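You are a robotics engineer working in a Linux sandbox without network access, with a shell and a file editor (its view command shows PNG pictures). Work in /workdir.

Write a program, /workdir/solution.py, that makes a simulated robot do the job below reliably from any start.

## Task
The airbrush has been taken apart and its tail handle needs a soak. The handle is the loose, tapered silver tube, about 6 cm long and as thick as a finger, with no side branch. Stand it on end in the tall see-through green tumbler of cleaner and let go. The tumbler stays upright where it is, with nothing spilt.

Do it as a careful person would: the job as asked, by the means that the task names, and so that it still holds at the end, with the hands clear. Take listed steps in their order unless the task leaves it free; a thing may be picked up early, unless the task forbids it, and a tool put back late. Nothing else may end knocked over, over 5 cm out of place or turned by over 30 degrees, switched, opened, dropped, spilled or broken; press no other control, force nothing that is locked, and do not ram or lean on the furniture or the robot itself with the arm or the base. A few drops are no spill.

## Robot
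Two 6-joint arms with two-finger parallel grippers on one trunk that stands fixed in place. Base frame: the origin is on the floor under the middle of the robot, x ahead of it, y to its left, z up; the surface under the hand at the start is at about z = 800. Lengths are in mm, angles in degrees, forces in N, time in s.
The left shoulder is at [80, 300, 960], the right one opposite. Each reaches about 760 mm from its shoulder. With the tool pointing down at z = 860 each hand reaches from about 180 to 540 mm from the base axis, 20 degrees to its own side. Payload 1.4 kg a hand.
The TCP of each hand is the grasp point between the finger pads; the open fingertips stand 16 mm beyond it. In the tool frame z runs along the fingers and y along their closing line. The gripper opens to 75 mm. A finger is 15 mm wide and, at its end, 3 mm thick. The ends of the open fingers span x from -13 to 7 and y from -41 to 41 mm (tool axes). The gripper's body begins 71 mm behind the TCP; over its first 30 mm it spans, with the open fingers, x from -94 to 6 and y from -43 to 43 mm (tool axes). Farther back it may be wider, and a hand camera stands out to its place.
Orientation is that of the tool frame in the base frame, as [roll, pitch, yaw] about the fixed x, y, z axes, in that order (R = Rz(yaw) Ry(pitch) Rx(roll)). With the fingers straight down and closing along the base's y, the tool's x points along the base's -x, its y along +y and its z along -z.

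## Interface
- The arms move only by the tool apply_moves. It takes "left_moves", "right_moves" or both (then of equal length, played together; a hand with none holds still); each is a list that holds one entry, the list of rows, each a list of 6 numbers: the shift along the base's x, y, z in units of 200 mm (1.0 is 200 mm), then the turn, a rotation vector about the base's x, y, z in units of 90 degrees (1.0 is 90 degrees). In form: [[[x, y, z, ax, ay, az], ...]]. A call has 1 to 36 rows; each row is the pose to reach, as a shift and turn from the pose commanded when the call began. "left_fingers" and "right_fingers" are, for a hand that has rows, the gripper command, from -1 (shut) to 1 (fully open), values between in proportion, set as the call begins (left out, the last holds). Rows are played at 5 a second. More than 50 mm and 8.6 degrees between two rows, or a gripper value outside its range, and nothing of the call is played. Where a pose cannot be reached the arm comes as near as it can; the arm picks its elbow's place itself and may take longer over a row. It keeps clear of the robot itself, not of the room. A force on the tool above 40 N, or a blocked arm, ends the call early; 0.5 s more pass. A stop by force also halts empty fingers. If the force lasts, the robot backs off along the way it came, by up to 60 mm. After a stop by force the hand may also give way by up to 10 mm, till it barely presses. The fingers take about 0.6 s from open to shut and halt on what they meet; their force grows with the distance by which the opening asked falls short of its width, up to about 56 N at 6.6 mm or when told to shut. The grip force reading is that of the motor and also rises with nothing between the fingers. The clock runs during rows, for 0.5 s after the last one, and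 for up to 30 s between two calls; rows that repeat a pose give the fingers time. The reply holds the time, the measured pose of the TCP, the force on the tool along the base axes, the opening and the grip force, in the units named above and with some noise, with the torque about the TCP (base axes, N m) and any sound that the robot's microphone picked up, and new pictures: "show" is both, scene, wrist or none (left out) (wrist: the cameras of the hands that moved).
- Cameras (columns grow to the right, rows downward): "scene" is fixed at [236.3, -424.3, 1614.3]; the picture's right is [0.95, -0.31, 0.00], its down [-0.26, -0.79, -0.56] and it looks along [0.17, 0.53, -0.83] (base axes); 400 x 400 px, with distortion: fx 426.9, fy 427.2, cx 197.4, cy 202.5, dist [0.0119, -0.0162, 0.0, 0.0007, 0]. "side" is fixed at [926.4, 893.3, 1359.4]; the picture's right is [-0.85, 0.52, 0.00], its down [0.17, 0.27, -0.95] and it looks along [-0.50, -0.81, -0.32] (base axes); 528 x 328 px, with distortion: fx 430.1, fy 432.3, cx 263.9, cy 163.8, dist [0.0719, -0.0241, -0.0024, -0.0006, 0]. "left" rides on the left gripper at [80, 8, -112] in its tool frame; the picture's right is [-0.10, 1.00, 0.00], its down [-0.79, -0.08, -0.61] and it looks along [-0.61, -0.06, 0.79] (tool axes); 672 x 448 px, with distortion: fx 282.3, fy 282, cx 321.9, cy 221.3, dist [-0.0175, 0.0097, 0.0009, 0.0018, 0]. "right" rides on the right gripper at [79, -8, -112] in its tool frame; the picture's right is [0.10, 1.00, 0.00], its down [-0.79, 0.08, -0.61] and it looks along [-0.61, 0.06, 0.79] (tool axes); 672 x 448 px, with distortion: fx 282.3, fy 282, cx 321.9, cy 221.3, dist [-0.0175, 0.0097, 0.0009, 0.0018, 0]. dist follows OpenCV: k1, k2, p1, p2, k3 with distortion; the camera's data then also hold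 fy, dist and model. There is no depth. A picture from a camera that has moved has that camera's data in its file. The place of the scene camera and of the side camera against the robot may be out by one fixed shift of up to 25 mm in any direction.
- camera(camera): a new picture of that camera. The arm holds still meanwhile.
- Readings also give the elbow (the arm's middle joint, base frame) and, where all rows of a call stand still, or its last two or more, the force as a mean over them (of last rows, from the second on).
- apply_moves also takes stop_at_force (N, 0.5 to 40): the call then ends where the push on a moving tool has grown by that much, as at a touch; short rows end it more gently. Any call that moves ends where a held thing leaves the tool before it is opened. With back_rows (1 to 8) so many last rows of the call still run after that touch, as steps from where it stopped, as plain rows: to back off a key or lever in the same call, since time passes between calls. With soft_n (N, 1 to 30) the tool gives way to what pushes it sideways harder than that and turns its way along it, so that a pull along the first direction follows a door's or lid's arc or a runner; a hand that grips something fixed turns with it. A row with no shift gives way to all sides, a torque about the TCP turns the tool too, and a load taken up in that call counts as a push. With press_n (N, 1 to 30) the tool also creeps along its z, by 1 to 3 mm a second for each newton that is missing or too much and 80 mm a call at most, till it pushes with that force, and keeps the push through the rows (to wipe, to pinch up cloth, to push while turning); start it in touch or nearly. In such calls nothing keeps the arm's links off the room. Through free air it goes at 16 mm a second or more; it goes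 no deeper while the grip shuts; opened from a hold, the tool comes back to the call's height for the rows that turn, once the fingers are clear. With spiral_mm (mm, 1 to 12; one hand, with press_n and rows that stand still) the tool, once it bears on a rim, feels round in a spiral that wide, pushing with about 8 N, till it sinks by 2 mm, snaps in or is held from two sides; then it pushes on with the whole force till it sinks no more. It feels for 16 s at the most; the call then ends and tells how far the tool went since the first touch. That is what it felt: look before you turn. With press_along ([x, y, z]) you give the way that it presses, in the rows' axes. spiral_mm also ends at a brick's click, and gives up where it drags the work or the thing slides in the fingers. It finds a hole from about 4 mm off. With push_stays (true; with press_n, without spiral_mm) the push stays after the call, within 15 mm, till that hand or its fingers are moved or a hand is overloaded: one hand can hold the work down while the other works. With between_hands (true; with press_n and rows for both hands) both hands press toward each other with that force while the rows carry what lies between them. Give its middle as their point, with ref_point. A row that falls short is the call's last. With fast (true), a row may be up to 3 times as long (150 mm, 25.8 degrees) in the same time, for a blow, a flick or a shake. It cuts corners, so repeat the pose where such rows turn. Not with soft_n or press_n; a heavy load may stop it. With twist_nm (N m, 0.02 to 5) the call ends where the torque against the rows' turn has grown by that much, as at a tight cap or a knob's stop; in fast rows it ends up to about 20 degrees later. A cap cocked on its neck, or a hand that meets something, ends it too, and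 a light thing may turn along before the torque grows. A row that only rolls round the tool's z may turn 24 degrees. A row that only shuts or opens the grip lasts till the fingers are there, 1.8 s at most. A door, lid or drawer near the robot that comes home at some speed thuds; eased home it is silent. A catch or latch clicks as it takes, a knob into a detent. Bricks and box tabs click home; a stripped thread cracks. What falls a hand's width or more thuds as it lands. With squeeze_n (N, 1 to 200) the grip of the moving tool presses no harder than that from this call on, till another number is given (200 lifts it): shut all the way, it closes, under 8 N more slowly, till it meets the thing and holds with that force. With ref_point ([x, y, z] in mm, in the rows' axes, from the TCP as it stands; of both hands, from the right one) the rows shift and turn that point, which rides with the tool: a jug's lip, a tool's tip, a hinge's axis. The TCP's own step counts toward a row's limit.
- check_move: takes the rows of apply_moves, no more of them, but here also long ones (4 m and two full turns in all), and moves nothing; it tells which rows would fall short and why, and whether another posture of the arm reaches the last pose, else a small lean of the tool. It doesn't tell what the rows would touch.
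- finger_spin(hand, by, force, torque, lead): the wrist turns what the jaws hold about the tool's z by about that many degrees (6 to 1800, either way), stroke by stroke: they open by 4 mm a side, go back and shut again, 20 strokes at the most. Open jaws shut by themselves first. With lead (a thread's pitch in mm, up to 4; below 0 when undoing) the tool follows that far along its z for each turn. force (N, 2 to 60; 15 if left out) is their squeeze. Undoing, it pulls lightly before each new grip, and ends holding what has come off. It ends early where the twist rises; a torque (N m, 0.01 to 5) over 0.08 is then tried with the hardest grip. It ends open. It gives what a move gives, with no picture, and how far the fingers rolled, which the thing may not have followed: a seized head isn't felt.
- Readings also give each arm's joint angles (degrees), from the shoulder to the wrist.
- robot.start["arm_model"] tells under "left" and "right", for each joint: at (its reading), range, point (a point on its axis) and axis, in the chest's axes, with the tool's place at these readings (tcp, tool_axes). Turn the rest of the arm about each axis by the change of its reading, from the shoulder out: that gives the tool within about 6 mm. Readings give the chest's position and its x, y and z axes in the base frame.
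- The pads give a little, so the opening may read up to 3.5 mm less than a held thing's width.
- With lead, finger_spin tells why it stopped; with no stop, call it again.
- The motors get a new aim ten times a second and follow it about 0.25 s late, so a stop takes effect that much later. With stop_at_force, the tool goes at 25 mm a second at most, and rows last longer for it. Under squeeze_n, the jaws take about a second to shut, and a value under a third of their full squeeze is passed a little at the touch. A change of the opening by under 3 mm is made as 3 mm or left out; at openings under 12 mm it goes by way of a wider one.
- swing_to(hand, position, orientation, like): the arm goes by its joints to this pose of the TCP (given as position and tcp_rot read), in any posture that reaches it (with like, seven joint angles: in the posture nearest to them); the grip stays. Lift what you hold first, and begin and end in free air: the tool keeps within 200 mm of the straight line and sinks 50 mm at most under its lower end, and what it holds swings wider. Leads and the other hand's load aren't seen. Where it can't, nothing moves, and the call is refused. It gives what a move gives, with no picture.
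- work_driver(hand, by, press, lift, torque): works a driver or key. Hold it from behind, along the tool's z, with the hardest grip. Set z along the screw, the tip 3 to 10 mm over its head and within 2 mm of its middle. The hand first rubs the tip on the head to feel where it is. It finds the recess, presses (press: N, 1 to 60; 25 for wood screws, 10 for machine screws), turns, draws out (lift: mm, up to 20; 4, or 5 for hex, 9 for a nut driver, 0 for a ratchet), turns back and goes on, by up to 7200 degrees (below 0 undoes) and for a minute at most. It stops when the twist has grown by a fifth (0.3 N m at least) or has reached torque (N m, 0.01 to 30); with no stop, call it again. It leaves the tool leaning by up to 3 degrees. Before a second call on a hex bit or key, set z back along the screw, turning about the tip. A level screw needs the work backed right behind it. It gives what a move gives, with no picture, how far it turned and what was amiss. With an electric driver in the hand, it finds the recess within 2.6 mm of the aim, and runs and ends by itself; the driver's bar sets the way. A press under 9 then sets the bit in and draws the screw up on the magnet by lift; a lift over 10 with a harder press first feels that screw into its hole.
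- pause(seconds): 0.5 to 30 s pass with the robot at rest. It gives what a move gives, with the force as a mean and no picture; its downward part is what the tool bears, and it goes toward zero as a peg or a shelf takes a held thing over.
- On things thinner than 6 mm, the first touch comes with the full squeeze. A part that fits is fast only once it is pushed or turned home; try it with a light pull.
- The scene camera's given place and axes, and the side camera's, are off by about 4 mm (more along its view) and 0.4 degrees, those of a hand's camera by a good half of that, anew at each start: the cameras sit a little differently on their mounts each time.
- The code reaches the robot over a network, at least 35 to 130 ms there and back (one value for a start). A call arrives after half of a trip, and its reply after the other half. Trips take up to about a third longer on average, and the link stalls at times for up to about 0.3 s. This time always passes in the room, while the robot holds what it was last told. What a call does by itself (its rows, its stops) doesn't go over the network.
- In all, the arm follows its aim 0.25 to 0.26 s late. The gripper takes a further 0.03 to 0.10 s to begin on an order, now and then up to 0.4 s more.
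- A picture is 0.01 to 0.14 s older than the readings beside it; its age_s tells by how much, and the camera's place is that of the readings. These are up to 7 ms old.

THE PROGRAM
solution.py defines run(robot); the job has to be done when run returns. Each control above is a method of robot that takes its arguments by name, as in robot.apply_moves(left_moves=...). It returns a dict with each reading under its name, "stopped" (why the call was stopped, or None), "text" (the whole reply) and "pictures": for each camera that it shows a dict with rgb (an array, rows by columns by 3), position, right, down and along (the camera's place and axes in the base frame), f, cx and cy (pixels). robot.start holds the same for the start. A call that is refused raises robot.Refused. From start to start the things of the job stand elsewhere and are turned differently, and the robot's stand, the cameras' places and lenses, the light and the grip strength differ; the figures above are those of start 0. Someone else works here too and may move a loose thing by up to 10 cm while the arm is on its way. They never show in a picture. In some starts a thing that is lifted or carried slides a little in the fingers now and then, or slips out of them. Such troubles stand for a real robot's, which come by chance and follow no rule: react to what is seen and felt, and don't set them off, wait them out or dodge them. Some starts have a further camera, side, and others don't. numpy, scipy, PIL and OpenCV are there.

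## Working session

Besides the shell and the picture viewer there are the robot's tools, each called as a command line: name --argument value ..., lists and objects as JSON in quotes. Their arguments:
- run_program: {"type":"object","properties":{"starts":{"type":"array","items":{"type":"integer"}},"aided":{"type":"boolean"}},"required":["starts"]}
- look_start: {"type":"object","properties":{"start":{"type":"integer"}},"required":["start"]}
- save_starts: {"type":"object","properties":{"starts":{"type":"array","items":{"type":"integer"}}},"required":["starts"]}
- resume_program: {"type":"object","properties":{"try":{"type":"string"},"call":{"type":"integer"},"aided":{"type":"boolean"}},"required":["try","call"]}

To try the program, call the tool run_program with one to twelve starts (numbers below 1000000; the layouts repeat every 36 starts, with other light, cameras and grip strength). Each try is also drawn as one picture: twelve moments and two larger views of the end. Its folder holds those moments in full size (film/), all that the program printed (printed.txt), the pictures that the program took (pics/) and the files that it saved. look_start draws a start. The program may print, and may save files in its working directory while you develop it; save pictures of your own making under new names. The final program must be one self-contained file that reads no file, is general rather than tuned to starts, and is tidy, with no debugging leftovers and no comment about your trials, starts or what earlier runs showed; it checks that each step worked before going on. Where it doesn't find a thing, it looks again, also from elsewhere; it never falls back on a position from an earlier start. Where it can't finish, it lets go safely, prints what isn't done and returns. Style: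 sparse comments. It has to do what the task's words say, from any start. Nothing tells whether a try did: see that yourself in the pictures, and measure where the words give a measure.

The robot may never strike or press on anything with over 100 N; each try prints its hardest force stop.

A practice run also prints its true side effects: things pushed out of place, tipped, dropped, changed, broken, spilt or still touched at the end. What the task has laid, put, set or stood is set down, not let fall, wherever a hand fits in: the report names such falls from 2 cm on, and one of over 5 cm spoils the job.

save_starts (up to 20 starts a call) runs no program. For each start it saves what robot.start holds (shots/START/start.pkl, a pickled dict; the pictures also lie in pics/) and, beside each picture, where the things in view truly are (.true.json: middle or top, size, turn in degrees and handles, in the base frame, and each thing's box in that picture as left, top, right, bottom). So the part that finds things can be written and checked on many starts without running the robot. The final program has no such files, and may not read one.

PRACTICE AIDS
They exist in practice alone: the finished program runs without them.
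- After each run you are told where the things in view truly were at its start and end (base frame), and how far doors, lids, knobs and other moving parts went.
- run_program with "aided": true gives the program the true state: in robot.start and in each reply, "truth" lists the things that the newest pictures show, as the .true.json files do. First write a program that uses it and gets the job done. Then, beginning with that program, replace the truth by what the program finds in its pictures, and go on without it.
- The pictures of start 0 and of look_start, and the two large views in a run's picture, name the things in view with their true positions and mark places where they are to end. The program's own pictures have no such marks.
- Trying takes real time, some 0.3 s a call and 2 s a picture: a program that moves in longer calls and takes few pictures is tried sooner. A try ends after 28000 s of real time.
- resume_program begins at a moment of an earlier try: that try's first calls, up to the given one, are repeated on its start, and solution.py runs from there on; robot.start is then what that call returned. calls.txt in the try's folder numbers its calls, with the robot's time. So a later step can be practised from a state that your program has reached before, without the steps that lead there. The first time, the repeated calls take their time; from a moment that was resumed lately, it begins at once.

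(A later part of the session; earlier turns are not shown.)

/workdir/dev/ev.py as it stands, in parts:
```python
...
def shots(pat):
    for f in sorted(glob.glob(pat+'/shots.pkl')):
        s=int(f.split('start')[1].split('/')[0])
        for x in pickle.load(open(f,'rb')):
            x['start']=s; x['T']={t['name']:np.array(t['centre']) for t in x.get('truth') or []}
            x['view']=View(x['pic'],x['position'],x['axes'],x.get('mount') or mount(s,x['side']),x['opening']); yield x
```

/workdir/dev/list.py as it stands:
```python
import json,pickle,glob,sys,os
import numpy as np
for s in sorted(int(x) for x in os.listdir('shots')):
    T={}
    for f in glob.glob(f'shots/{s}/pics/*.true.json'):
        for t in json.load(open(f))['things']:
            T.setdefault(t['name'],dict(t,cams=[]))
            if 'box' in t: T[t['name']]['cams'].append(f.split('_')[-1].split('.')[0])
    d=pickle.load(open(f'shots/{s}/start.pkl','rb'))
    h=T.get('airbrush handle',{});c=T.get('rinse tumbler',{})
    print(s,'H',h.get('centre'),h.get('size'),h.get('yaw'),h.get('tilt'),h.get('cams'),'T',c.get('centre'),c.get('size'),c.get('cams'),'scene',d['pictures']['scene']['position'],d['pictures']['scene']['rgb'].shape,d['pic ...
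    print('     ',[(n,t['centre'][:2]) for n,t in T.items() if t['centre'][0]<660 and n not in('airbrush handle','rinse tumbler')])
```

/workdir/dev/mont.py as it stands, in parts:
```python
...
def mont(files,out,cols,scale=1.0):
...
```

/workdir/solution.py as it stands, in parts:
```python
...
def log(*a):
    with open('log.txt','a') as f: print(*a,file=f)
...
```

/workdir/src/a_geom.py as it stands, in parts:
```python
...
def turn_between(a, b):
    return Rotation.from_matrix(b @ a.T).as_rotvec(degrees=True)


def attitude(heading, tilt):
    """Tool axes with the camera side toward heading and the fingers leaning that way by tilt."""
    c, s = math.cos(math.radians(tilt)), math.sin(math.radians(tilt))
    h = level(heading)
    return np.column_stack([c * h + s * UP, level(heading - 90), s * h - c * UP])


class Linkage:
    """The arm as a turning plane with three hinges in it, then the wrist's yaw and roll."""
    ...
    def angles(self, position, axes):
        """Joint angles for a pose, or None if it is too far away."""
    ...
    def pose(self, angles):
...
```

```bash
cd /workdir && cat src/b_vision.py
```

```text
from a_geom import *  # STRIP


RIM_INSET = 0.4
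FINGERTIP = np.array([7.0, 0.0, 16.0])


def finger_edges(opening, z):
    """The outer front and outer back edge of the +y finger at these z, in the tool frame."""
    y = opening / 2 + np.interp(z, [-50, -11, 16], [23.3, 7.0, 2.2])
    back = np.interp(z, [-53, -45, -30, 16], [-96, -70, -47, -5])
    return np.column_stack([np.full(len(z), FINGERTIP[0]), y, z]), np.column_stack([back, y, z])


def box(x, y, z):
    return np.stack(np.meshgrid(x, y, z), -1).reshape(-1, 3).astype(float)


def sample(image, pixels, outside=np.nan):
    flat = np.nan_to_num(pixels, nan=-99).reshape(len(pixels), -1, 2).astype(np.float32)
    values = cv2.remap(image, flat, None, cv2.INTER_LINEAR, borderValue=outside)
    return values.reshape(pixels.shape[:-1])


def ramp(values, zero, one):
    return np.clip((values - zero) / (one - zero), 0, 1)


class View:
    """A hand camera's picture as colour maps relative to the bench wood; NaN where the hand hides it."""

    def __init__(self, picture, position, axes, mount, opening):
        self.position, self.axes = position, axes
        self.eye_in_tool, self.camera_in_tool = mount
        self.focal = np.array([picture["f"], picture.get("fy", picture["f"])])
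        self.centre = np.array([picture["cx"], picture["cy"]])
        self.distortion = picture.get("dist", np.zeros(5))
        rgb = picture["rgb"].astype(np.float32) + 4
        red, green, blue = cv2.split(cv2.GaussianBlur(rgb, (0, 0), 0.7))
        wood = (green > 0.5 * red) & (green < 0.85 * red) & (blue < 0.52 * red) & (red > 80)
        if wood.sum() < 2000:
            wood[:] = True
        red, green, blue = (c / np.median(c[wood]) for c in (red, green, blue))
        self.unmasked = red
        hidden = self.hand_mask(opening)
        self.bright, self.green, self.grey = (
            np.where(hidden, np.float32(np.nan), m) for m in (red, np.log(green / red), np.log(blue / red)))

    @property
    def eye(self):
        return self.position + self.axes @ self.eye_in_tool

    def to_tool(self, points):
        return (points - self.position) @ self.axes

    def project_tool(self, points):
        local = (points - self.eye_in_tool) @ self.camera_in_tool
        depth = np.where(local[..., 2] > 0.35 * np.linalg.norm(local, axis=-1), local[..., 2], np.nan)
        x, y = local[..., 0] / depth, local[..., 1] / depth
        k1, k2, p1, p2, k3 = self.distortion
        r = x * x + y * y
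        gain = 1 + r * (k1 + r * (k2 + r * k3)) + 2 * (p1 * y + p2 * x)
        return np.stack([x * gain + p2 * r, y * gain + p1 * r], -1) * self.focal + self.centre

    def project(self, points):
        return self.project_tool(self.to_tool(points))

    def hand_mask(self, opening):
        parts = [box([-60, 8], [-48, 48], [-60, -85]), box([-60, -8], [-42, 42], [-80, -125])]
        for z in ([16, -11], [-11, -30], [-30, -50], [-50, -72]):
            outer = np.vstack(finger_edges(opening, z))
            finger = np.vstack([outer, outer * [1, 0, 1] + [0, opening / 2, 0]])
            parts += [finger, finger * [1, -1, 1]]
        mask = np.zeros(self.unmasked.shape, np.uint8)
        for part in parts:
            cv2.fillConvexPoly(mask, cv2.convexHull(np.rint(self.project_tool(part)).astype(np.int32)), 1)
        return cv2.dilate(mask, cv2.getStructuringElement(cv2.MORPH_ELLIPSE, (7, 7))) > 0


def curve_normals(curve):
    tangent = np.gradient(curve, axis=0)
    return tangent[:, ::-1] * [1, -1] / np.linalg.norm(tangent, axis=1, keepdims=True)


def dark_edge(image, pixels, normals):
    """Strength of a step from dark to bright along the normals."""
    inner, near, far, outer = (sample(image, pixels + d * normals) for d in (-3, -1, 1, 3))
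    return (far - near) / (0.25 + 0.5 * np.maximum(inner, outer))


def snap(outline, evidence, spread, reaches, start):
    """Fit parameters, zero at first, so that outline(parameters) lies on the edges of a picture.

    Returns them, and for each curve of the outline the share of it that found an edge.
    """
    values = np.array(start, float)
    for reach in reaches:
        curves = outline(values)
        pixels, normals = np.vstack(curves), np.vstack([curve_normals(c) for c in curves])
        slopes = np.nan_to_num(np.column_stack([
            np.sum((np.vstack(outline(values + step)) - pixels) * normals, 1) / 0.1
            for step in np.eye(len(values)) * 0.1]))
        offsets = np.arange(-reach, reach + 0.1, 0.25)
        strength = evidence(pixels[:, None] + offsets[:, None] * normals[:, None], normals[:, None])
        seen = np.isfinite(strength[:, len(offsets) // 2])
        strength = np.nan_to_num(strength)
        peaks = strength >= ndimage.maximum_filter1d(strength, 9, axis=1)
        peaks[:, [0, -1]] = False
        votes = peaks * ramp(strength, 0.04, 0.2)
        change = np.zeros(len(values))
        for sigma in np.geomspace(reach / 2, 0.8, 25):
            miss = offsets - (slopes @ change)[:, None]
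            weights = votes * np.exp(-0.5 * (miss / sigma) ** 2)
            weights /= weights.sum(1, keepdims=True) + 0.2
            found = weights.sum(1)
            prior = 6 * sigma ** 2 / np.square(spread)
            change = np.linalg.solve(slopes.T @ (found[:, None] * slopes) + np.diag(prior),
                                     slopes.T @ (weights @ offsets) - prior * values)
        values = values + change
    cuts = np.cumsum([len(c) for c in curves])[:-1]
    snap.debug = (pixels, normals, (weights * miss).sum(1) / (found + 1e-9), found, cuts)  # STRIP
    support = [f.sum() / max(s.sum(), 0.5 * len(s)) for f, s in zip(np.split(found, cuts), np.split(seen, cuts))]
    return values, np.array(support)


def locate_camera(view, opening):
    """The camera's place on the hand, from where the open fingers appear."""
    front, back = finger_edges(opening, np.linspace(14, -44, 40))
    back = back[6:30]
    back[:, 1] = opening / 2 + np.linspace(0, 2, len(back))
    tip = FINGERTIP + np.outer(opening / 2 + np.linspace(1.0, 1.6, 10), [0, 1, 0])
    curves = [front, back[::-1], tip]
    curves += [c[::-1] * [1, -1, 1] for c in curves]
    shift, support = snap(lambda shift: [view.project_tool(c - shift) for c in curves],
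                          lambda pixels, normals: dark_edge(view.unmasked, pixels, normals) - 0.1,
                          [8, 8, 8], (24, 10, 4), [0, 0, 0])
    locate_camera.support = support  # STRIP
    return view.eye_in_tool + shift if np.median(support) > 0.5 else None


@dataclass
class Tumbler:
    foot: np.ndarray
    lean: np.ndarray
    score: float


def tumbler_candidates(view, centre, radius, count):
    """Places on the bench where a dark green shape of the tumbler's size stands out."""
    tinted = cv2.GaussianBlur(ramp(view.green, 0.1, 0.4) * ramp(view.bright, 0.9, 0.6), (0, 0), 1)
    steps = np.linspace(-radius, radius, min(int(radius / 1.5), 170))
    feet = box(centre[0] + steps, centre[1] + steps, BENCH)
    across = np.cross(UP, feet - view.eye)
    across /= np.linalg.norm(across, axis=1, keepdims=True) + 1e-9

    def mean_at(heights, shares, beyond, unseen):
        height, share, _ = box(heights, shares, 0).T
        side = share * (np.interp(height, [0, TUMBLER_HEIGHT], [TUMBLER_FOOT, TUMBLER_RIM]) + beyond)
        points = feet[:, None] + height[:, None] * UP + side[:, None] * across[:, None]
        return np.nan_to_num(sample(tinted, view.project(points)), nan=unseen).mean(1)

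    heights = np.linspace(3, 88, 7)
    front = feet + np.cross(UP, across) * (TUMBLER_FOOT + 10)
    around = [mean_at(heights, -1, 5, 0.3), mean_at(heights, 1, 5, 0.3)]
    score = (mean_at(heights, [-0.8, -0.4, 0, 0.4, 0.8], 0, 0.3) - np.max(around, 0)
             - 0.2 * np.nan_to_num(sample(tinted, view.project(front[:, None]))[:, 0]))
    grid = score.reshape(len(steps), -1)
    best = np.flatnonzero((grid == ndimage.maximum_filter(grid, 9)) & (grid > 0.2))
    return feet[best[np.argsort(-score[best])][:count]]


def fit_tumbler(view, foot, doubt, starts):
    """Fit walls, foot and rim; the hand's reading may be tilted by about doubt degrees."""
    def outline(values):
        axes = rotation([*values[3:5], 0]) @ view.axes
        base = foot + values[:3] - view.position
        eye = axes @ view.eye_in_tool - base
        flare = (TUMBLER_RIM - TUMBLER_FOOT) / TUMBLER_HEIGHT
        limb = math.acos(min(0.9, (TUMBLER_FOOT + flare * eye[2]) / math.hypot(*eye[:2])))

        def curve(angle, height, inset=0.0):
            angle, height = np.broadcast_arrays(angle + math.atan2(eye[1], eye[0]), height)
            radius = TUMBLER_FOOT + flare * height - inset
            points = base + np.column_stack([radius * np.cos(angle), radius * np.sin(angle), height])
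            return view.project_tool(points @ axes)

        heights = np.linspace(4, TUMBLER_HEIGHT - 4, 40)
        return [curve(-limb, heights), curve(limb, heights[::-1]), curve(np.linspace(limb, -limb, 20), 0.0),
                curve(np.linspace(0, math.tau, 80, endpoint=False), TUMBLER_HEIGHT - 0.5, RIM_INSET)]

    gap = max(2.0, 1.5 * view.focal[0] / np.linalg.norm(foot + TUMBLER_HEIGHT * UP - view.eye))
    rim_maps = [np.log(view.bright), np.log(view.bright) + view.grey]

    def evidence(pixels, normals):
        (wall, rim), (off_wall, off_rim) = np.split(pixels, [100]), np.split(normals, [100])
        inner, outer = (sample(view.green, wall + d * off_wall) for d in (-1, 1))
        step = dark_edge(view.bright, wall, off_wall) + 0.5 * (inner - outer)
        inner, line, outer = (np.array([sample(m, rim + d * off_rim) for m in rim_maps]) for d in (-gap, 0, gap))
        ridge = np.maximum(line - np.maximum(inner, outer), 0).sum(0) * ramp(line[1], 0.95, 0.7)
        # Against white paper the pale rim is an edge rather than a line.
        on_white = dark_edge(view.bright, rim + 0.25 * gap * off_rim, off_rim) * ramp(outer[1], 0.6, 0.8)
        return np.vstack([step, ridge + np.maximum(on_white, 0)])

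    fits = []
    for start in starts:
        values, support = snap(outline, evidence, [40, 40, 8, doubt, doubt], (10, 5, 3), [*start, 0, 0])
        fits.append(Tumbler(foot + values[:3], np.array([*values[3:], 0]), support @ [0.22, 0.22, 0.1, 0.46]))
        fits[-1].debug = snap.debug, support  # STRIP
    return max(fits, key=lambda t: t.score)


def find_tumbler(view, near=None, radius=420, doubt=4.0):
    centre = view.position if near is None else near
    fits = [] if near is None else [fit_tumbler(view, near, doubt, np.outer([0, -5, 5, -10, 10], UP))]
    for foot in tumbler_candidates(view, centre, radius, 2):
        ray = foot + 40 * UP - view.eye
        fits.append(fit_tumbler(view, foot, doubt, [a * ray + b * UP for a in (-0.06, 0.06) for b in (-7, 0, 7)]))
    best = max(fits, key=lambda t: t.score, default=None)
    return best if best and best.score > 0.0 else None


@dataclass
class Handle:
    middle: np.ndarray
    heading: float  # from the thin end to the thick one
    score: float
    taper: float

    def point(self, along):
        return self.middle + (along - HANDLE_LENGTH / 2) * level(self.heading)


def running_median(image, size):
    """Median filter for values within 2 of zero; gaps count as bare wood."""
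    levels = np.clip(np.nan_to_num(image) * 64 + 128.5, 0, 255).astype(np.uint8)
    return (cv2.medianBlur(levels, size).astype(np.float32) - 128) / 64


class Plan:
    """The bench as seen from above, with what looks like metal on wood or on paper picked out."""

    def __init__(self, view, centre, radius, step):
        self.step, self.corner = step, centre - [radius, radius, 0]
        x, y = np.meshgrid(*[np.arange(0, 2 * radius, step)] * 2)
        points = self.corner + np.stack([x, y, 0 * x], -1)
        pixels = view.project(points)
        pixels[np.linalg.norm(points - view.eye, axis=-1) > 2.1 * (view.eye[2] - centre[2])] = np.nan
        grey, self.light = sample(view.grey, pixels), np.log(sample(view.bright, pixels))
        size = int(20 / step) * 2 + 1
        ground, ground_light = running_median(grey, size), running_median(self.light, size)
        paper = ramp(ground, 0.4, 0.55) * ramp(ground_light, -0.5, -0.3)
        self.metal = np.clip((1 - paper) * (grey - ground) + paper * 0.6 * (ground_light - self.light),
                             -0.05, 0.6).astype(np.float32)

    def strip(self, image, middle, heading, along, across):
        points = middle + along[..., None] * level(heading) + across[..., None] * level(heading + 90)
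        return sample(image, (points - self.corner)[..., :2] / self.step)


def bar_candidates(plan, count):
    """Places and headings where a metal bar of the handle's size lies by itself."""
    metal = np.nan_to_num(np.minimum(plan.metal, 0.4), nan=0.05)
    metal = cv2.resize(metal, None, fx=plan.step / 2, fy=plan.step / 2, interpolation=cv2.INTER_AREA)
    x, y = np.meshgrid(*[np.arange(-52, 53, 2)] * 2)
    headings = np.arange(0, 180, 7.5)
    scores = []
    for heading in headings:
        c, s, _ = level(heading)

        def mean_in(along, length, across, width):
            kernel = (ramp(abs(c * x + s * y - along), length / 2 + 1, length / 2 - 1)
                      * ramp(abs(c * y - s * x - across), width / 2 + 1, width / 2 - 1))
            return cv2.filter2D(metal, -1, kernel / kernel.sum())

        inside = [mean_in(a, 12, 0, 5) for a in (-18, -6, 6, 18)]
        around = [mean_in(a, 24, b, 6) for a in (-22, 0, 22) for b in (-12, 12)]
        around += [mean_in(a, 10, 0, 6) for a in (-44, 44)]
        scores.append((np.mean(inside, 0) + np.min(inside, 0)) / 2 - np.max(around, 0))
    score, turn = np.max(scores, 0), np.argmax(scores, 0)
    rows, columns = np.nonzero((score == ndimage.maximum_filter(score, 21)) & (score > 0.03))
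    order = np.argsort(-score[rows, columns])[:count]
    return [(plan.corner + [2 * c, 2 * r, 0], headings[turn[r, c]]) for r, c in zip(rows[order], columns[order])]


def fit_handle(view, plan, middle, heading):
    """Fit the tapered shape both ways round; its apparent size tells how far away it lies."""
    along, across = np.meshgrid(np.arange(-46, 46.1, 0.7), np.arange(-13, 13.1, 0.7))
    metal = plan.strip(plan.metal, middle, heading, along, across)
    light = plan.strip(plan.light, middle, heading, along, across)
    seen = np.isfinite(metal)
    blur = 0.5 + 1.3 * np.linalg.norm(middle - view.eye) / view.focal[0]

    def shape(values, way):
        c, s, _ = level(values[2])
        u, v = along[seen] - values[0], across[seen] - values[1]
        u, v = way * (c * u + s * v) / values[3] + HANDLE_LENGTH / 2, (c * v - s * u) / values[3]
        radius = np.interp(u, *HANDLE_PROFILE)
        return (ramp(abs(v), 0.9 * radius + blur, 0.5 * radius - blur)
                * ramp(abs(u - HANDLE_LENGTH / 2), HANDLE_LENGTH / 2 + blur, HANDLE_LENGTH / 2 - blur))

    def misfit(values, way):
        shine = shape(values, way)[:, None] * np.vander(along[seen] / 30, 3)
        shine = np.vstack([shine, [[6, 0, 0], [0, 6, 0]]])
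        wanted = np.r_[metal[seen], 0, 0]
        return np.r_[shine @ np.linalg.lstsq(shine, wanted, rcond=None)[0] - wanted, 4 * (values[3] - 1)]

    fits = {way: least_squares(misfit, [0, 0, 0, 1], x_scale=[1, 1, 2, 0.03], args=(way,), max_nfev=25)
            for way in (1, -1)}
    way = min(fits, key=lambda w: fits[w].cost)
    shift, side, turn, size = fits[way].x
    explained = 1 - 2 * fits[way].cost / np.sum(metal[seen] ** 2)
    body = shape(fits[way].x, way) > 0.3
    gloss = np.std(light[seen][body]) if body.any() else 0.0
    score = explained * ramp(gloss, 0.04, 0.16) * ramp(abs(size - 1), 0.3, 0.15)
    middle = middle + shift * level(heading) + side * level(heading + 90)
    fit_handle.debug = explained, gloss, size  # STRIP
    return Handle(view.eye + (middle - view.eye) / size, wrap(heading + turn + 90 - 90 * way), float(score),
                  fits[-way].cost / fits[way].cost)


def find_handle(view, centre, radius):
    plan = Plan(view, centre, radius, max(0.5, radius / 320))
    fits = [fit_handle(view, plan, *candidate) for candidate in bar_candidates(plan, 4)]
    best = max(fits, key=lambda h: h.score, default=None)
    return best if best and best.score > 0.45 else None
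```

```bash
cd /workdir && cat dev/x4.py dev/ev.py dev/t5.py dev/t2.py dev/mont.py
```

```text
import pickle
np.set_printoptions(precision=2,suppress=True,linewidth=200)
def log(*a):
    with open('log.txt','a') as f: print(*a,file=f)
class Arm:
    def __init__(self, robot, side):
        self.robot, self.side = robot, side
        self.linkage = Linkage(robot.start, side)
        self.read(robot.start)
        self.command = self.position, self.axes
        self.lead = np.outer([-1, 1], [0.2, 0.6, 0.4, 0.3, 0.3, 0.25])
        self.shots=[]
    def read(self, reply):
        self.position = np.array(reply[f"{self.side}_position"], float)
        self.axes = Rotation.from_euler("xyz", reply[f"{self.side}_tcp_rot"], degrees=True).as_matrix()
        self.opening = reply[f"{self.side}_grip_width"]
        self.angles = self.linkage.angles(self.position, self.axes)
    def play(self, poses, opening=None, **options):
        if opening is not None:
            options[f"{self.side}_fingers"] = opening / 37.5 - 1
        for first in range(0, len(poses), 36):
            part = poses[first:first + 36]
            position, axes = self.command
            rows = [np.r_[(p - position) / 200, turn_between(axes, a) / 90].tolist() for p, a in part]
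            reply = self.robot.apply_moves(**{f"{self.side}_moves": [rows]}, **options)
            self.read(reply)
            self.command = part[-1]
            if reply['stopped']: log('STOP',reply['stopped'])
    def move(self, position, axes, opening=None):
        goal=self.linkage.angles(position,axes); begin=self.angles
        share=np.clip((goal-begin)/.2+.5,0,1); w=np.array([1-share,share])
        lead=(w*self.lead).sum(0)
        c0=self.linkage.angles(*self.command)
        n=int(max(1,np.abs(goal-begin).max()/4.5,np.linalg.norm(position-self.position)/25,np.linalg.norm(turn_between(axes,self.axes))/5))
        self.play([self.linkage.pose(c0+(goal+lead-c0)*t) for t in [*np.arange(1,n+1)/n,1]],opening)
        self.lead+=.7*(w>.99)*np.clip(goal-self.angles,-.5,.5)
        log(self.side,position,'err',self.position-position,'dq',goal-begin,'e',goal-self.angles)
    def look(self,tag):
        r=self.robot.camera(camera=self.side)
        self.shots.append(dict(tag=tag,side=self.side,pic=r['pictures'][self.side],position=self.position,axes=self.axes,opening=self.opening,truth=r['truth']))
        upd(r)
        log(tag,[(t['name'],t['centre'],t['yaw'],t['tilt']) for t in r.get('truth',[]) if t['name'] in('airbrush handle','rinse tumbler')])
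T={}
def upd(r):
    for t in r['truth']: T[t['name']]=t
def run(robot):
    upd(robot.start)
    L,A=Arm(robot,'left'),Arm(robot,'right')
    for a,s in((L,1),(A,-1)):
        a.move(a.position+[0,0,90],attitude(180,-5),22)
        a.move(np.array([410,s*140,1000.]),attitude(180,-8)); a.look('survey')
    L.move(np.array([330,400,1000.]),attitude(200,-8))
    h=np.array(T['airbrush handle']['centre']); R=attitude(90,29)
    p=h-[0,20,0]-R@[5,0,14]
    q=A.linkage.angles(p+[0,0,45],R); q[1]-=12
    A.move(*A.linkage.pose(q))
    A.move(p+[0,0,45],R); A.look('above')
    A.move(p+[0,0,20],R); A.move(p+[2,0,14],R); A.move(p+[0,2,14],R);A.move(p+[0,0,14],R);A.move(p+[0,0,14],R); A.look('near')
    A.move(p+[0,0,45],R);A.move(*A.linkage.pose(q),8)
    t=np.array(T['rinse tumbler']['centre']); t[2]=0
    a=A
    if np.hypot(t[0]-60,t[1]+300)>640:
        A.move(np.array([330,-400,1000.]),attitude(160,-8)); a=L
    az=heading_of(t-a.linkage.origin); u=level(az)
    a.move(t-70*u+[0,0,965],attitude(az+180,-42),8); a.look('standoff')
    t=np.array(T['rinse tumbler']['centre']); t[2]=0
    for z,x,tl in((965,-4,-55),(950,-3,-53),(935,-2,-51),(925,-1,-49)):
        if a.linkage.reaches(t+x*u+[0,0,z],attitude(az+180,tl)):
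            a.move(t+x*u+[0,0,z],attitude(az+180,tl))
            if z in(965,925): a.look('z%d'%z)
    log(A.lead)
    pickle.dump(L.shots+A.shots,open('shots.pkl','wb'))
import sys,pickle,glob,json,time,os
sys.path[:0]=['dev','src']
from b_vision import *
from mont import mont
np.set_printoptions(precision=1,suppress=True,linewidth=200,floatmode='fixed',sign=' ')
def pose(d,side): return np.array(d[side+'_position']),Rotation.from_euler('xyz',d[side+'_tcp_rot'],degrees=True).as_matrix()
def startview(d,side):
    p,R=pose(d,side);c=d['pictures'][side]
    m=(R.T@(c['position']-p),R.T@np.column_stack([c['right'],c['down'],c['along']]))
    return View(c,p,R,m,75)
_m={}
def mount(s,side):
    if (s,side) not in _m:
        v=startview(pickle.load(open(f'shots/{s}/start.pkl','rb')),side); _m[s,side]=(locate_camera(v,75),v.camera_in_tool)
    return _m[s,side]
def draw(rgb,sc=4,pad=12,size=None):
    px,n,res,f,cuts=snap.debug; ok=np.isfinite(px).all(1); 
    x0,y0=np.maximum(px[ok].min(0)-pad,0).astype(int); x1,y1=np.minimum(px[ok].max(0)+pad,rgb.shape[1::-1]).astype(int)
    if size: sc=size/max(x1-x0,y1-y0)
    im=cv2.resize(rgb[y0:y1,x0:x1,::-1],None,fx=sc,fy=sc,interpolation=cv2.INTER_CUBIC)
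    for p,w in zip(px[ok],f[ok]): cv2.circle(im,tuple(np.rint((p-[x0,y0]+.5)*sc-.5).astype(int).tolist()),1,(0,255,0) if w>.4 else (0,0,255),-1)
    return im
def shots(pat):
    for f in sorted(glob.glob(pat+'/shots.pkl')):
        s=int(f.split('start')[1].split('/')[0])
        for x in pickle.load(open(f,'rb')):
            x['start']=s; x['T']={t['name']:np.array(t['centre']) for t in x.get('truth') or []}
            x['view']=View(x['pic'],x['position'],x['axes'],x.get('mount') or mount(s,x['side']),x['opening']); yield x
from ev import *
ims=[]
for x in shots(sys.argv[1]):
    if x['tag'] not in('above','near','survey'): continue
    v=x['view'];T=x['T'].get('airbrush handle',np.zeros(3)); t0=time.time()
    c,r=(np.array([v.position[0]+100,v.position[1],805]),400) if x['tag']=='survey' else (T,140)
    plan=Plan(v,c,r,max(.5,r/320)); o=[]
    for cand in bar_candidates(plan,4):
        h=fit_handle(v,plan,*cand)
        o.append(f'{h.middle-T} hd{h.heading:.1f} sc{h.score:.2f} tp{h.taper:.2f} '+'ex%.2f gl%.2f sz%.2f'%fit_handle.debug if h.score>.3 or np.linalg.norm(h.middle-T)<60 else '(%.2f %.2f)'%fit_handle.debug[:2])
    print(x['start'],x['side'][0],x['tag'],*o,'%.1fs'%(time.time()-t0))
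from ev import *
import b_vision as B
B.TUMBLER_FOOT,B.TUMBLER_RIM,B.RIM_INSET=map(float,sys.argv[1:4])
ims=[];R=[];W=[]
for x in shots('runs/005*'):
    if x['tag'] in('above','near','survey'): continue
    v=x['view'];T=x['T'].get('rinse tumbler')-[0,0,46]; t0=time.time()
    t=find_tumbler(v,T,60); snap.debug,sup=t.debug
    if len(sys.argv)>4: print(x['start'],x['side'][0],x['tag'],t.foot-T,t.lean[:2],sup,'%.2f %.1fs'%(t.score,time.time()-t0))
    ims.append(draw(x['pic']['rgb'],size=300))
    R.append(snap.debug[2]);W.append(snap.debug[3])
R=np.array(R);W=np.array(W);print(W.sum())
for c in np.split((R*W).sum(0)/W.sum(0),[40,80,100]): print(c.reshape(-1,5).mean(1))
mont(ims,'view/a.png',6,1)
import sys,cv2,numpy as np
def mont(files,out,cols,scale=1.0):
    ims=[cv2.imread(f) if isinstance(f,str) else f for f in files]
    ims=[cv2.resize(i,None,fx=scale,fy=scale,interpolation=cv2.INTER_AREA if scale<1 else cv2.INTER_CUBIC) for i in ims]
    h=max(i.shape[0] for i in ims);w=max(i.shape[1] for i in ims)
    rows=(len(ims)+cols-1)//cols
    M=np.zeros((rows*h,cols*w,3),np.uint8)
    for k,i in enumerate(ims):
        M[k//cols*h:k//cols*h+i.shape[0],k%cols*w:k%cols*w+i.shape[1]]=i
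    cv2.imwrite(out,M)
if __name__=='__main__':
    mont(sys.argv[4:],sys.argv[1],int(sys.argv[2]),float(sys.argv[3]))
```

```bash
cd /workdir && ls runs/005_start1/pics runs/003_start0/pics runs/004_start0/pics view; python3 - <<'E'
import sys;sys.path[:0]=['dev','src']
from ev import *
ims=[x['pic']['rgb'][...,::-1] for x in shots('runs/005*') if x['tag']=='survey']
mont(ims,'view/a.png',3,.8)
E
python3 dev/list.py
```

```text
runs/003_start0/pics:
000_left.json
000_left.png
000_right.json
000_right.png
000_scene.json
000_scene.png
000_side.json
000_side.png
010_right.json
010_right.png
018_right.json
018_right.png
022_right.json
022_right.png
025_right.json
025_right.png
028_right.json
028_right.png
032_right.json
032_right.png
034_right.json
034_right.png
035_right.json
035_right.png
036_right.json
036_right.png
038_right.json
038_right.png
039_left.json
039_left.png
041_right.json
041_right.png
045_right.json
045_right.png
046_left.json
046_left.png

runs/004_start0/pics:
047_left.json
047_left.png
051_right.json
051_right.png
053_right.json
053_right.png
057_right.json
057_right.png
059_right.json
059_right.png
060_left.json
060_left.png
065_right.json
065_right.png
066_left.json
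066_left.png
069_right.json
069_right.png
070_left.json
070_left.png
076_right.json
076_right.png
077_left.json
077_left.png
078_right.json
078_right.png
079_left.json
079_left.png
080_right.json
080_right.png

runs/005_start1/pics:
000_left.json
000_left.png
000_right.json
000_right.png
000_scene.json
000_scene.png
000_side.json
000_side.png
003_left.json
003_left.png
007_right.json
007_right.png
013_right.json
013_right.png
020_right.json
020_right.png
025_right.json
025_right.png
027_right.json
027_right.png
031_right.json
031_right.png

view:
a.png
b.png
0 H [480.0, -106.0, 805.0] [12.0, 12.0, 62.0] 0.0 93 ['side', 'scene', 'right'] T [511.0, 71.0, 846.0] [49.0, 49.0, 92.0] ['side', 'scene', 'right', 'left'] scene [ 236.3 -424.3 1614.3] (400, 400, 3) (448, 672, 3) 282.3 True [398.5, 299.1, 884.8] [397.0, -299.9, 884.4] [-0.0, 0.0, 960.1]
      []
1 H [530.0, -56.0, 805.0] [12.0, 12.0, 62.0] 0.0 93 ['side', 'scene', 'right', 'left'] T [480.0, 172.0, 846.0] [49.0, 49.0, 92.0] ['side', 'scene', 'left'] scene [-173.4 -715.8 2211.6] (400, 400, 3) (448, 672, 3) 282.3 True [397.4, 299.7, 885.0] [396.2, -300.7, 883.9] [-0.1, -0.0, 960.0]
      [('top drawer', [518.0, -400.0])]
2 H [580.0, -106.0, 805.0] [12.0, 12.0, 62.0] 0.0 93 ['side', 'scene', 'left'] T [446.0, 0.0, 846.0] [49.0, 49.0, 92.0] ['side', 'scene', 'right', 'left'] scene [  91.9 -381.8 1591.1] (400, 400, 3) (448, 672, 3) 282.3 True [396.4, 302.9, 884.7] [396.5, -303.0, 884.4] [0.2, 0.2, 959.9]
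      [('top drawer', [568.0, -450.0])]
3 H [530.0, -106.0, 805.0] [12.0, 12.0, 62.0] 0.0 93 ['side', 'scene', 'right', 'left'] T [588.0, -54.0, 846.0] [49.0, 49.0, 92.0] ['side', 'scene', 'right', 'left'] scene [ 267.3  664.1 1876.7] (400, 400, 3) (448, 672, 3) 282.3 True [399.5, 299.9, 885.1] [398.1, -299.8, 884.3] [-0.1, -0.1, 959.9]
      [('top drawer', [518.0, -450.0])]
4 H [580.0, -106.0, 805.0] [12.0, 12.0, 62.0] 0.0 93 ['side', 'scene', 'left'] T [478.0, 61.0, 846.0] [49.0, 49.0, 92.0] ['side', 'scene', 'right', 'left'] scene [ 254.8  412.5 1620.6] (400, 400, 3) (448, 672, 3) 282.3 True [399.0, 298.6, 885.2] [397.6, -299.9, 884.3] [0.1, -0.0, 960.0]
      [('top drawer', [568.0, -450.0])]
5 H [530.0, -56.0, 805.0] [12.0, 12.0, 62.0] 0.0 93 ['side', 'scene', 'right', 'left'] T [435.0, -2.0, 846.0] [49.0, 49.0, 92.0] ['side', 'scene', 'right', 'left'] scene [ 199.   452.1 1594.3] (400, 400, 3) (448, 672, 3) 282.3 True [396.4, 300.5, 885.2] [393.5, -299.7, 884.2] [0.1, 0.1, 959.9]
      [('top drawer', [518.0, -400.0])]
6 H [530.0, -106.0, 805.0] [12.0, 12.0, 62.0] 0.0 93 ['side', 'scene', 'right', 'left'] T [477.0, -25.0, 846.0] [49.0, 49.0, 92.0] ['side', 'scene', 'right', 'left'] scene [ 963.2  312.4 1369.3] (400, 400, 3) (448, 672, 3) 282.3 True [398.7, 297.3, 885.3] [396.2, -299.5, 884.6] [-0.1, -0.1, 960.1]
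      [('top drawer', [518.0, -450.0])]
7 H [530.0, -106.0, 805.0] [12.0, 12.0, 62.0] 0.0 93 ['side', 'scene', 'right', 'left'] T [551.0, 131.0, 846.0] [49.0, 49.0, 92.0] ['side', 'scene', 'right', 'left'] scene [ 111.2  305.6 1622.1] (400, 400, 3) (448, 672, 3) 282.3 True [394.1, 300.0, 889.7] [397.3, -299.6, 883.2] [-0.1, 0.1, 959.8]
      [('top drawer', [518.0, -450.0])]
8 H [480.0, -56.0, 805.0] [12.0, 12.0, 62.0] 0.0 93 ['side', 'scene', 'right', 'left'] T [443.0, 116.0, 846.0] [49.0, 49.0, 92.0] ['side', 'scene', 'left'] scene [ 186.2  453.5 1603.7] (400, 400, 3) (448, 672, 3) 282.3 True [397.7, 303.2, 885.0] [396.6, -303.0, 884.2] [-0.2, -0.2, 960.1]
      [('top drawer', [468.0, -400.0])]
9 H [530.0, -56.0, 805.0] [12.0, 12.0, 62.0] 0.0 93 ['side', 'scene', 'right', 'left'] T [605.0, 170.0, 846.0] [49.0, 49.0, 92.0] ['side', 'scene', 'left'] scene [ 777.2 -419.5 1559.7] (400, 400, 3) (448, 672, 3) 282.3 True [397.8, 302.9, 885.2] [397.3, -300.3, 884.2] [-0.0, 0.1, 960.0]
      [('top drawer', [518.0, -400.0])]
10 H [530.0, -6.0, 805.0] [12.0, 12.0, 62.0] 0.0 93 ['side', 'scene', 'right', 'left'] T [415.0, 221.0, 846.0] [49.0, 49.0, 92.0] ['side', 'scene', 'left'] scene [ 599.9 -554.9 1454.7] (400, 400, 3) (448, 672, 3) 282.3 True [398.2, 297.6, 885.7] [399.1, -297.4, 884.4] [0.1, 0.0, 960.1]
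      [('top drawer', [518.0, -350.0])]
11 H [480.0, -106.0, 805.0] [12.0, 12.0, 62.0] 0.0 93 ['side', 'scene', 'right'] T [557.0, -30.0, 846.0] [49.0, 49.0, 92.0] ['side', 'scene', 'right', 'left'] scene [ 137.3 -343.1 1623.7] (400, 400, 3) (448, 672, 3) 282.3 True [397.3, 299.8, 884.8] [397.0, -300.2, 884.5] [-0.0, -0.1, 959.8]
      []
12 H [530.0, -56.0, 805.0] [12.0, 12.0, 62.0] 0.0 93 ['side', 'scene', 'right', 'left'] T [470.0, 67.0, 846.0] [49.0, 49.0, 92.0] ['side', 'scene', 'left'] scene [ 581.5 -395.1 1619.7] (400, 400, 3) (448, 672, 3) 282.3 True [398.3, 299.2, 885.4] [398.1, -300.1, 884.1] [-0.2, 0.1, 960.1]
      [('top drawer', [518.0, -400.0])]
13 H [480.0, -6.0, 805.0] [12.0, 12.0, 62.0] 0.0 93 ['side', 'scene', 'right', 'left'] T [478.0, 159.0, 846.0] [49.0, 49.0, 92.0] ['side', 'scene', 'left'] scene [ 926.2  120.2 1503. ] (400, 400, 3) (448, 672, 3) 282.3 True [396.8, 300.6, 884.5] [397.1, -300.5, 884.6] [-0.0, -0.1, 960.0]
      [('top drawer', [468.0, -350.0])]
14 H [530.0, -6.0, 805.0] [12.0, 12.0, 62.0] 0.0 93 ['side', 'scene', 'right', 'left'] T [477.0, 140.0, 846.0] [49.0, 49.0, 92.0] ['side', 'scene', 'left'] scene [ 802.4 -704.4 1747.1] (400, 400, 3) (448, 672, 3) 282.3 True [396.8, 302.1, 884.4] [396.1, -297.6, 884.1] [0.0, -0.1, 959.9]
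      [('top drawer', [518.0, -350.0])]
15 H [530.0, -106.0, 805.0] [12.0, 12.0, 62.0] 0.0 93 ['side', 'scene', 'right'] T [508.0, -8.0, 846.0] [49.0, 49.0, 92.0] ['side', 'scene', 'right', 'left'] scene [ 119.   434.9 1562.3] (400, 400, 3) (448, 672, 3) 282.3 True [399.4, 302.7, 885.7] [398.4, -299.3, 884.4] [-0.1, -0.0, 959.9]
      [('top drawer', [518.0, -450.0])]
16 H [530.0, -106.0, 805.0] [12.0, 12.0, 62.0] 0.0 93 ['side', 'scene', 'right', 'left'] T [611.0, -1.0, 846.0] [49.0, 49.0, 92.0] ['side', 'scene', 'right', 'left'] scene [ 587.5  519.4 1550.2] (400, 400, 3) (448, 672, 3) 282.3 True [398.7, 299.4, 884.7] [397.6, -299.3, 884.3] [-0.1, 0.2, 960.1]
      [('top drawer', [518.0, -450.0])]
17 H [530.0, -56.0, 805.0] [12.0, 12.0, 62.0] 0.0 93 ['side', 'scene', 'right', 'left'] T [481.0, 168.0, 846.0] [49.0, 49.0, 92.0] ['side', 'scene', 'left'] scene [ 602.1 -586.6 1428.9] (400, 400, 3) (448, 672, 3) 282.3 True [396.9, 300.4, 885.8] [398.7, -300.0, 884.8] [0.1, 0.2, 960.1]
      [('top drawer', [518.0, -400.0])]
```

View /workdir/view/a.png

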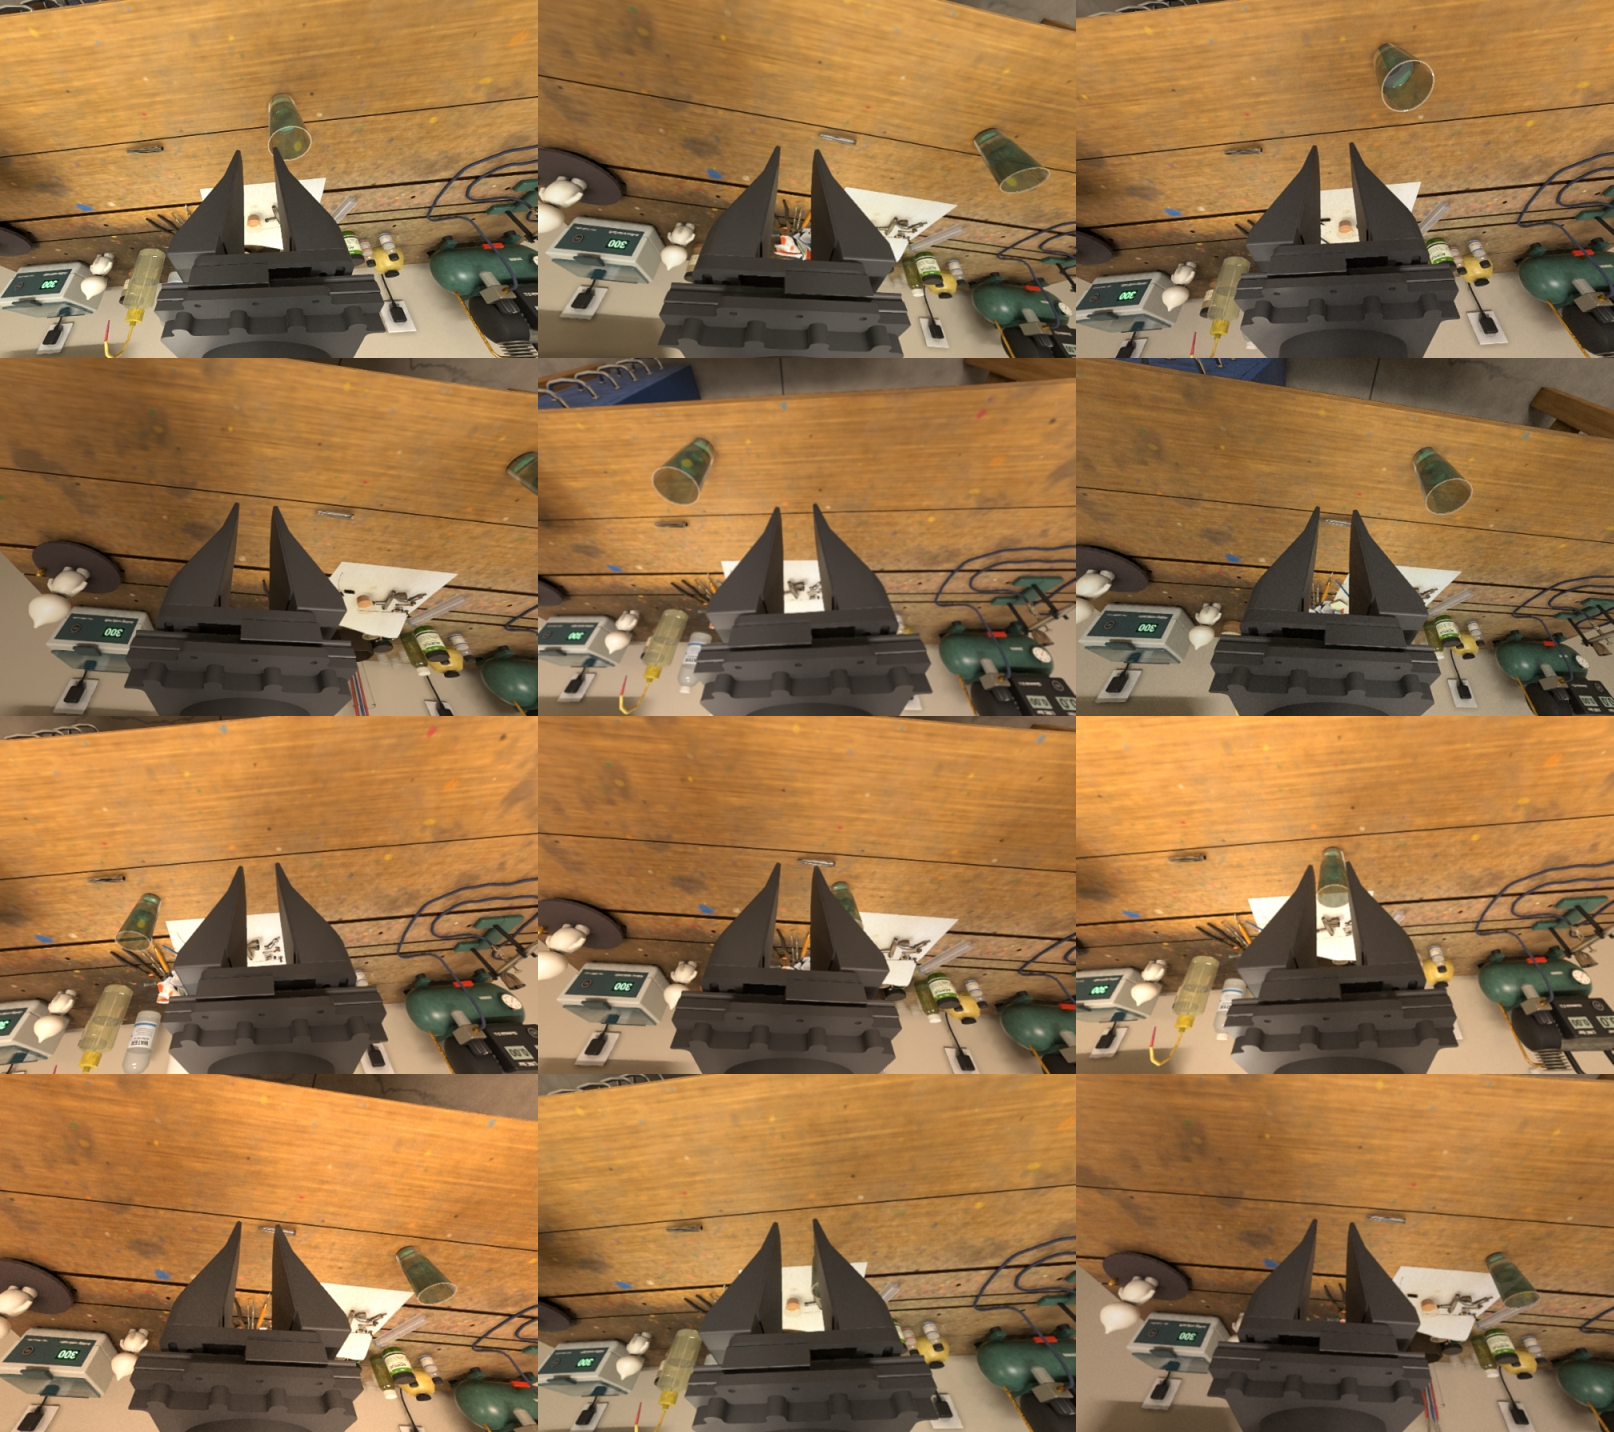

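```bash
cd /workdir && cat > dev/x5.py <<'E'

import pickle
class Arm:
    def __init__(self, robot, side):
        self.robot, self.side = robot, side
        self.linkage = Linkage(robot.start, side)
        self.read(robot.start)
        self.command = self.position, self.axes
        self.log=[]
    def read(self, reply):
        self.position = np.array(reply[f"{self.side}_position"], float)
        self.axes = Rotation.from_euler("xyz", reply[f"{self.side}_tcp_rot"], degrees=True).as_matrix()
        self.angles = self.linkage.angles(self.position, self.axes)
    def go(self,goal,hold=0):
        c0=self.linkage.angles(*self.command)
        n=int(max(1,np.abs(goal-c0).max()/3))
        poses=[self.linkage.pose(c0+(goal-c0)*t) for t in [*np.arange(1,n+1)/n]+[1]*hold]
        position, axes = self.command
        rows = [np.r_[(p - position) / 200, turn_between(axes, a) / 90].tolist() for p, a in poses]
        reply = self.robot.apply_moves(**{f"{self.side}_moves": [rows]})
        self.read(reply); self.command=poses[-1]
        self.log.append((reply['time'],goal,self.angles,reply[self.side+'_joint angles']))
def run(robot):
    a=Arm(robot,'right')
    a.go(a.linkage.angles(a.position+[0,0,100],attitude(180,-20)))
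    q=a.linkage.angles(np.array([560,-250,1000.]),attitude(185,-47))
    a.go(q); a.go(q); a.go(q,10); a.go(q,30)
    for d in [*np.arange(0,2.01,.1),*np.arange(1.9,-2.01,-.1)]: a.go(q+d)
    for d in [-2,-2,2,2,2,1,0,-1,-2,-3,-2,-1,0,1,2,3,-3,-3,3,3]: a.go(q+d)
    pickle.dump(a.log,open('log.pkl','wb'))
E
cat src/a_geom.py dev/x5.py > solution.py
```

```text
(no output)
```

run_program --starts '[1,10]' --aided true

```text
start 1: the program crashed; ended at 69 s after 69 calls; force stops 0; side effects: none; picture: runs/006_start1/film.png
truly, at the start (base frame, mm): airbrush handle middle [530.0, -56.0, 805.0], turned 0.0 degrees; rinse tumbler middle [480.0, 172.0, 846.0], turned 164.0 degrees; air valve middle [736.0, 219.0, 806.0], turned 51.0 degrees; spring guide middle [756.0, 203.0, 805.0], turned 9.0 degrees; top drawer middle [518.0, -400.0, 537.0], slid to 0.0 (shut 0.0, open 315.0); airbrush body middle [756.0, 153.0, 808.0], turned 101.0 degrees; needle case middle [784.0, 295.0, 808.0], turned 69.0 degrees; needle guide middle [779.0, 211.0, 803.0], turned -174.0 degrees; blank toy head middle [730.0, -535.0, 914.0], turned -90.0 degrees; blank vinyl toy middle [730.0, -535.0, 855.0], turned -90.0 degrees; turntable plate middle [730.0, -535.0, 819.0], turned to 0.0 degrees (shut 0.0, open 360.0); needle spring middle [792.0, 203.0, 803.0], turned 8.0 degrees; painting turntable middle [730.0, -535.0, 807.0], turned -90.0 degrees; airbrush trigger middle [808.0, 232.0, 807.0], turned -90.0 degrees; nozzle head middle [803.0, 203.0, 804.0], turned -169.0 degrees; small plastic cup middle [767.0, 98.0, 816.0], turned -90.0 degrees
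truly, at the end (base frame, mm): airbrush handle middle [530.0, -56.0, 805.0], turned 0.0 degrees; rinse tumbler middle [480.0, 172.0, 846.0], turned 164.0 degrees; spout cap middle [868.0, -215.0, 931.0], turned -90.0 degrees; blank toy head middle [730.0, -535.0, 914.0], turned -90.0 degrees; air valve middle [736.0, 219.0, 806.0], turned 51.0 degrees; pliers middle [797.0, -113.0, 805.0], turned -73.0 degrees; pliers handle middle [804.0, -98.0, 806.0], turned to -0.0 degrees (shut 0.0, open 28.0); sculpting spatula middle [789.0, -77.0, 802.0], turned -84.0 degrees; blank vinyl toy middle [730.0, -535.0, 855.0], turned -90.0 degrees; steel pick middle [781.0, -67.0, 803.0], turned -85.0 degrees; wooden clay tool middle [774.0, -49.0, 805.0], turned -94.0 degrees; wash bottle middle [905.0, -215.0, 885.0], turned -90.0 degrees; unsanded toy head middle [900.0, -355.0, 890.0], turned -80.0 degrees; soft side of the wash bottle middle [905.0, -252.0, 866.0], slid to -0.0 (shut 0.0, open 5.0); spring guide middle [756.0, 203.0, 805.0], turned 9.0 degrees; chuck nut middle [764.0, 225.0, 804.0], turned 179.0 degrees
truly, parts that move: top drawer slides from 0 (shut) to 315 (open) mm: 0 at the start, 0 to 0 on the way, 0 at the end; turntable plate turns from 0 (shut) to 360 (open) degrees: 0 at the start, 0 to 0 on the way, 0 at the end; pliers handle turns from 0 (shut) to 28 (open) degrees: -0 at the start, -0 to -0 on the way, -0 at the end; soft side of the wash bottle slides from 0 (shut) to 5 (open) mm: -0 at the start, -0 to -0 on the way, -0 at the end
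Traceback (most recent call last):
  File "solution.py", line 139, in run
    for d in [-2,-2,2,2,2,1,0,-1,-2,-3,-2,-1,0,1,2,3,-3,-3,3,3]: a.go(q+d)
                                                                 ~~~~^^^^^
  File "solution.py", line 130, in go
    reply = self.robot.apply_moves(**{f"{self.side}_moves": [rows]})
Refused: row 1 steps farther than a row can; nothing moved

start 10: the program crashed; ended at 64 s after 69 calls; force stops 0; side effects: none; picture: runs/006_start10/film.png
truly, at the start (base frame, mm): airbrush handle middle [530.0, -6.0, 805.0], turned 0.0 degrees; rinse tumbler middle [415.0, 221.0, 846.0], turned 40.0 degrees; air valve middle [736.0, 269.0, 806.0], turned 51.0 degrees; top drawer middle [518.0, -350.0, 537.0], slid to 0.0 (shut 0.0, open 315.0); airbrush body middle [756.0, 203.0, 808.0], turned 101.0 degrees; blank toy head middle [730.0, -485.0, 914.0], turned -90.0 degrees; blank vinyl toy middle [730.0, -485.0, 855.0], turned -90.0 degrees; turntable plate middle [730.0, -485.0, 819.0], turned to 0.0 degrees (shut 0.0, open 360.0); painting turntable middle [730.0, -485.0, 807.0], turned -90.0 degrees; needle guide middle [779.0, 261.0, 803.0], turned -174.0 degrees; needle case middle [784.0, 345.0, 808.0], turned 69.0 degrees; big cleaning brush middle [739.0, 70.0, 804.0], turned -4.0 degrees; small plastic cup middle [767.0, 148.0, 816.0], turned -90.0 degrees; needle spring middle [792.0, 253.0, 803.0], turned 8.0 degrees; paper towel middle [775.0, 169.0, 803.0], its own corners [[650.0, 306.0, 800.0], [647.0, 52.0, 800.0], [899.0, 23.0, 800.0], [894.0, 290.0, 833.0]], 100% lying open; small cleaning brush middle [724.0, 83.0, 803.0], turned -51.0 degrees
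truly, at the end (base frame, mm): airbrush handle middle [530.0, -6.0, 805.0], turned 0.0 degrees; rinse tumbler middle [415.0, 221.0, 846.0], turned 40.0 degrees; blank toy head middle [730.0, -485.0, 914.0], turned -90.0 degrees; blank vinyl toy middle [730.0, -485.0, 855.0], turned -90.0 degrees; turntable plate middle [730.0, -485.0, 819.0], turned to 0.0 degrees (shut 0.0, open 360.0); spout cap middle [868.0, -165.0, 931.0], turned -90.0 degrees; painting turntable middle [730.0, -485.0, 807.0], turned -90.0 degrees; air valve middle [736.0, 269.0, 806.0], turned 51.0 degrees; unsanded toy head middle [900.0, -305.0, 890.0], turned -80.0 degrees; soft side of the wash bottle middle [905.0, -202.0, 866.0], slid to -0.0 (shut 0.0, open 5.0); wash bottle middle [905.0, -165.0, 885.0], turned -90.0 degrees; airbrush body middle [756.0, 203.0, 808.0], turned 101.0 degrees; pliers middle [797.0, -63.0, 805.0], turned -73.0 degrees; pliers handle middle [804.0, -48.0, 806.0], turned to -0.0 degrees (shut 0.0, open 28.0); unsanded vinyl toy middle [900.0, -305.0, 831.0], turned -80.0 degrees; sculpting spatula middle [789.0, -27.0, 802.0], turned -84.0 degrees
truly, parts that move: top drawer slides from 0 (shut) to 315 (open) mm: 0 at the start, 0 to 0 on the way, 0 at the end; turntable plate turns from 0 (shut) to 360 (open) degrees: 0 at the start, 0 to 0 on the way, 0 at the end; pliers handle turns from 0 (shut) to 28 (open) degrees: -0 at the start, -0 to -0 on the way, -0 at the end; soft side of the wash bottle slides from 0 (shut) to 5 (open) mm: -0 at the start, -0 to -0 on the way, -0 at the end
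Traceback (most recent call last):
  File "solution.py", line 139, in run
    for d in [-2,-2,2,2,2,1,0,-1,-2,-3,-2,-1,0,1,2,3,-3,-3,3,3]: a.go(q+d)
                                                                 ~~~~^^^^^
  File "solution.py", line 130, in go
    reply = self.robot.apply_moves(**{f"{self.side}_moves": [rows]})
Refused: row 1 steps farther than a row can; nothing moved
```

```bash
cd /workdir && sed -i 's|n=int(max(1,np.abs(goal-c0).max()/3))|n=int(1+np.abs(goal-c0).max()/2.1)|' dev/x5.py && cat src/a_geom.py dev/x5.py > solution.py
```

```text
(no output)
```

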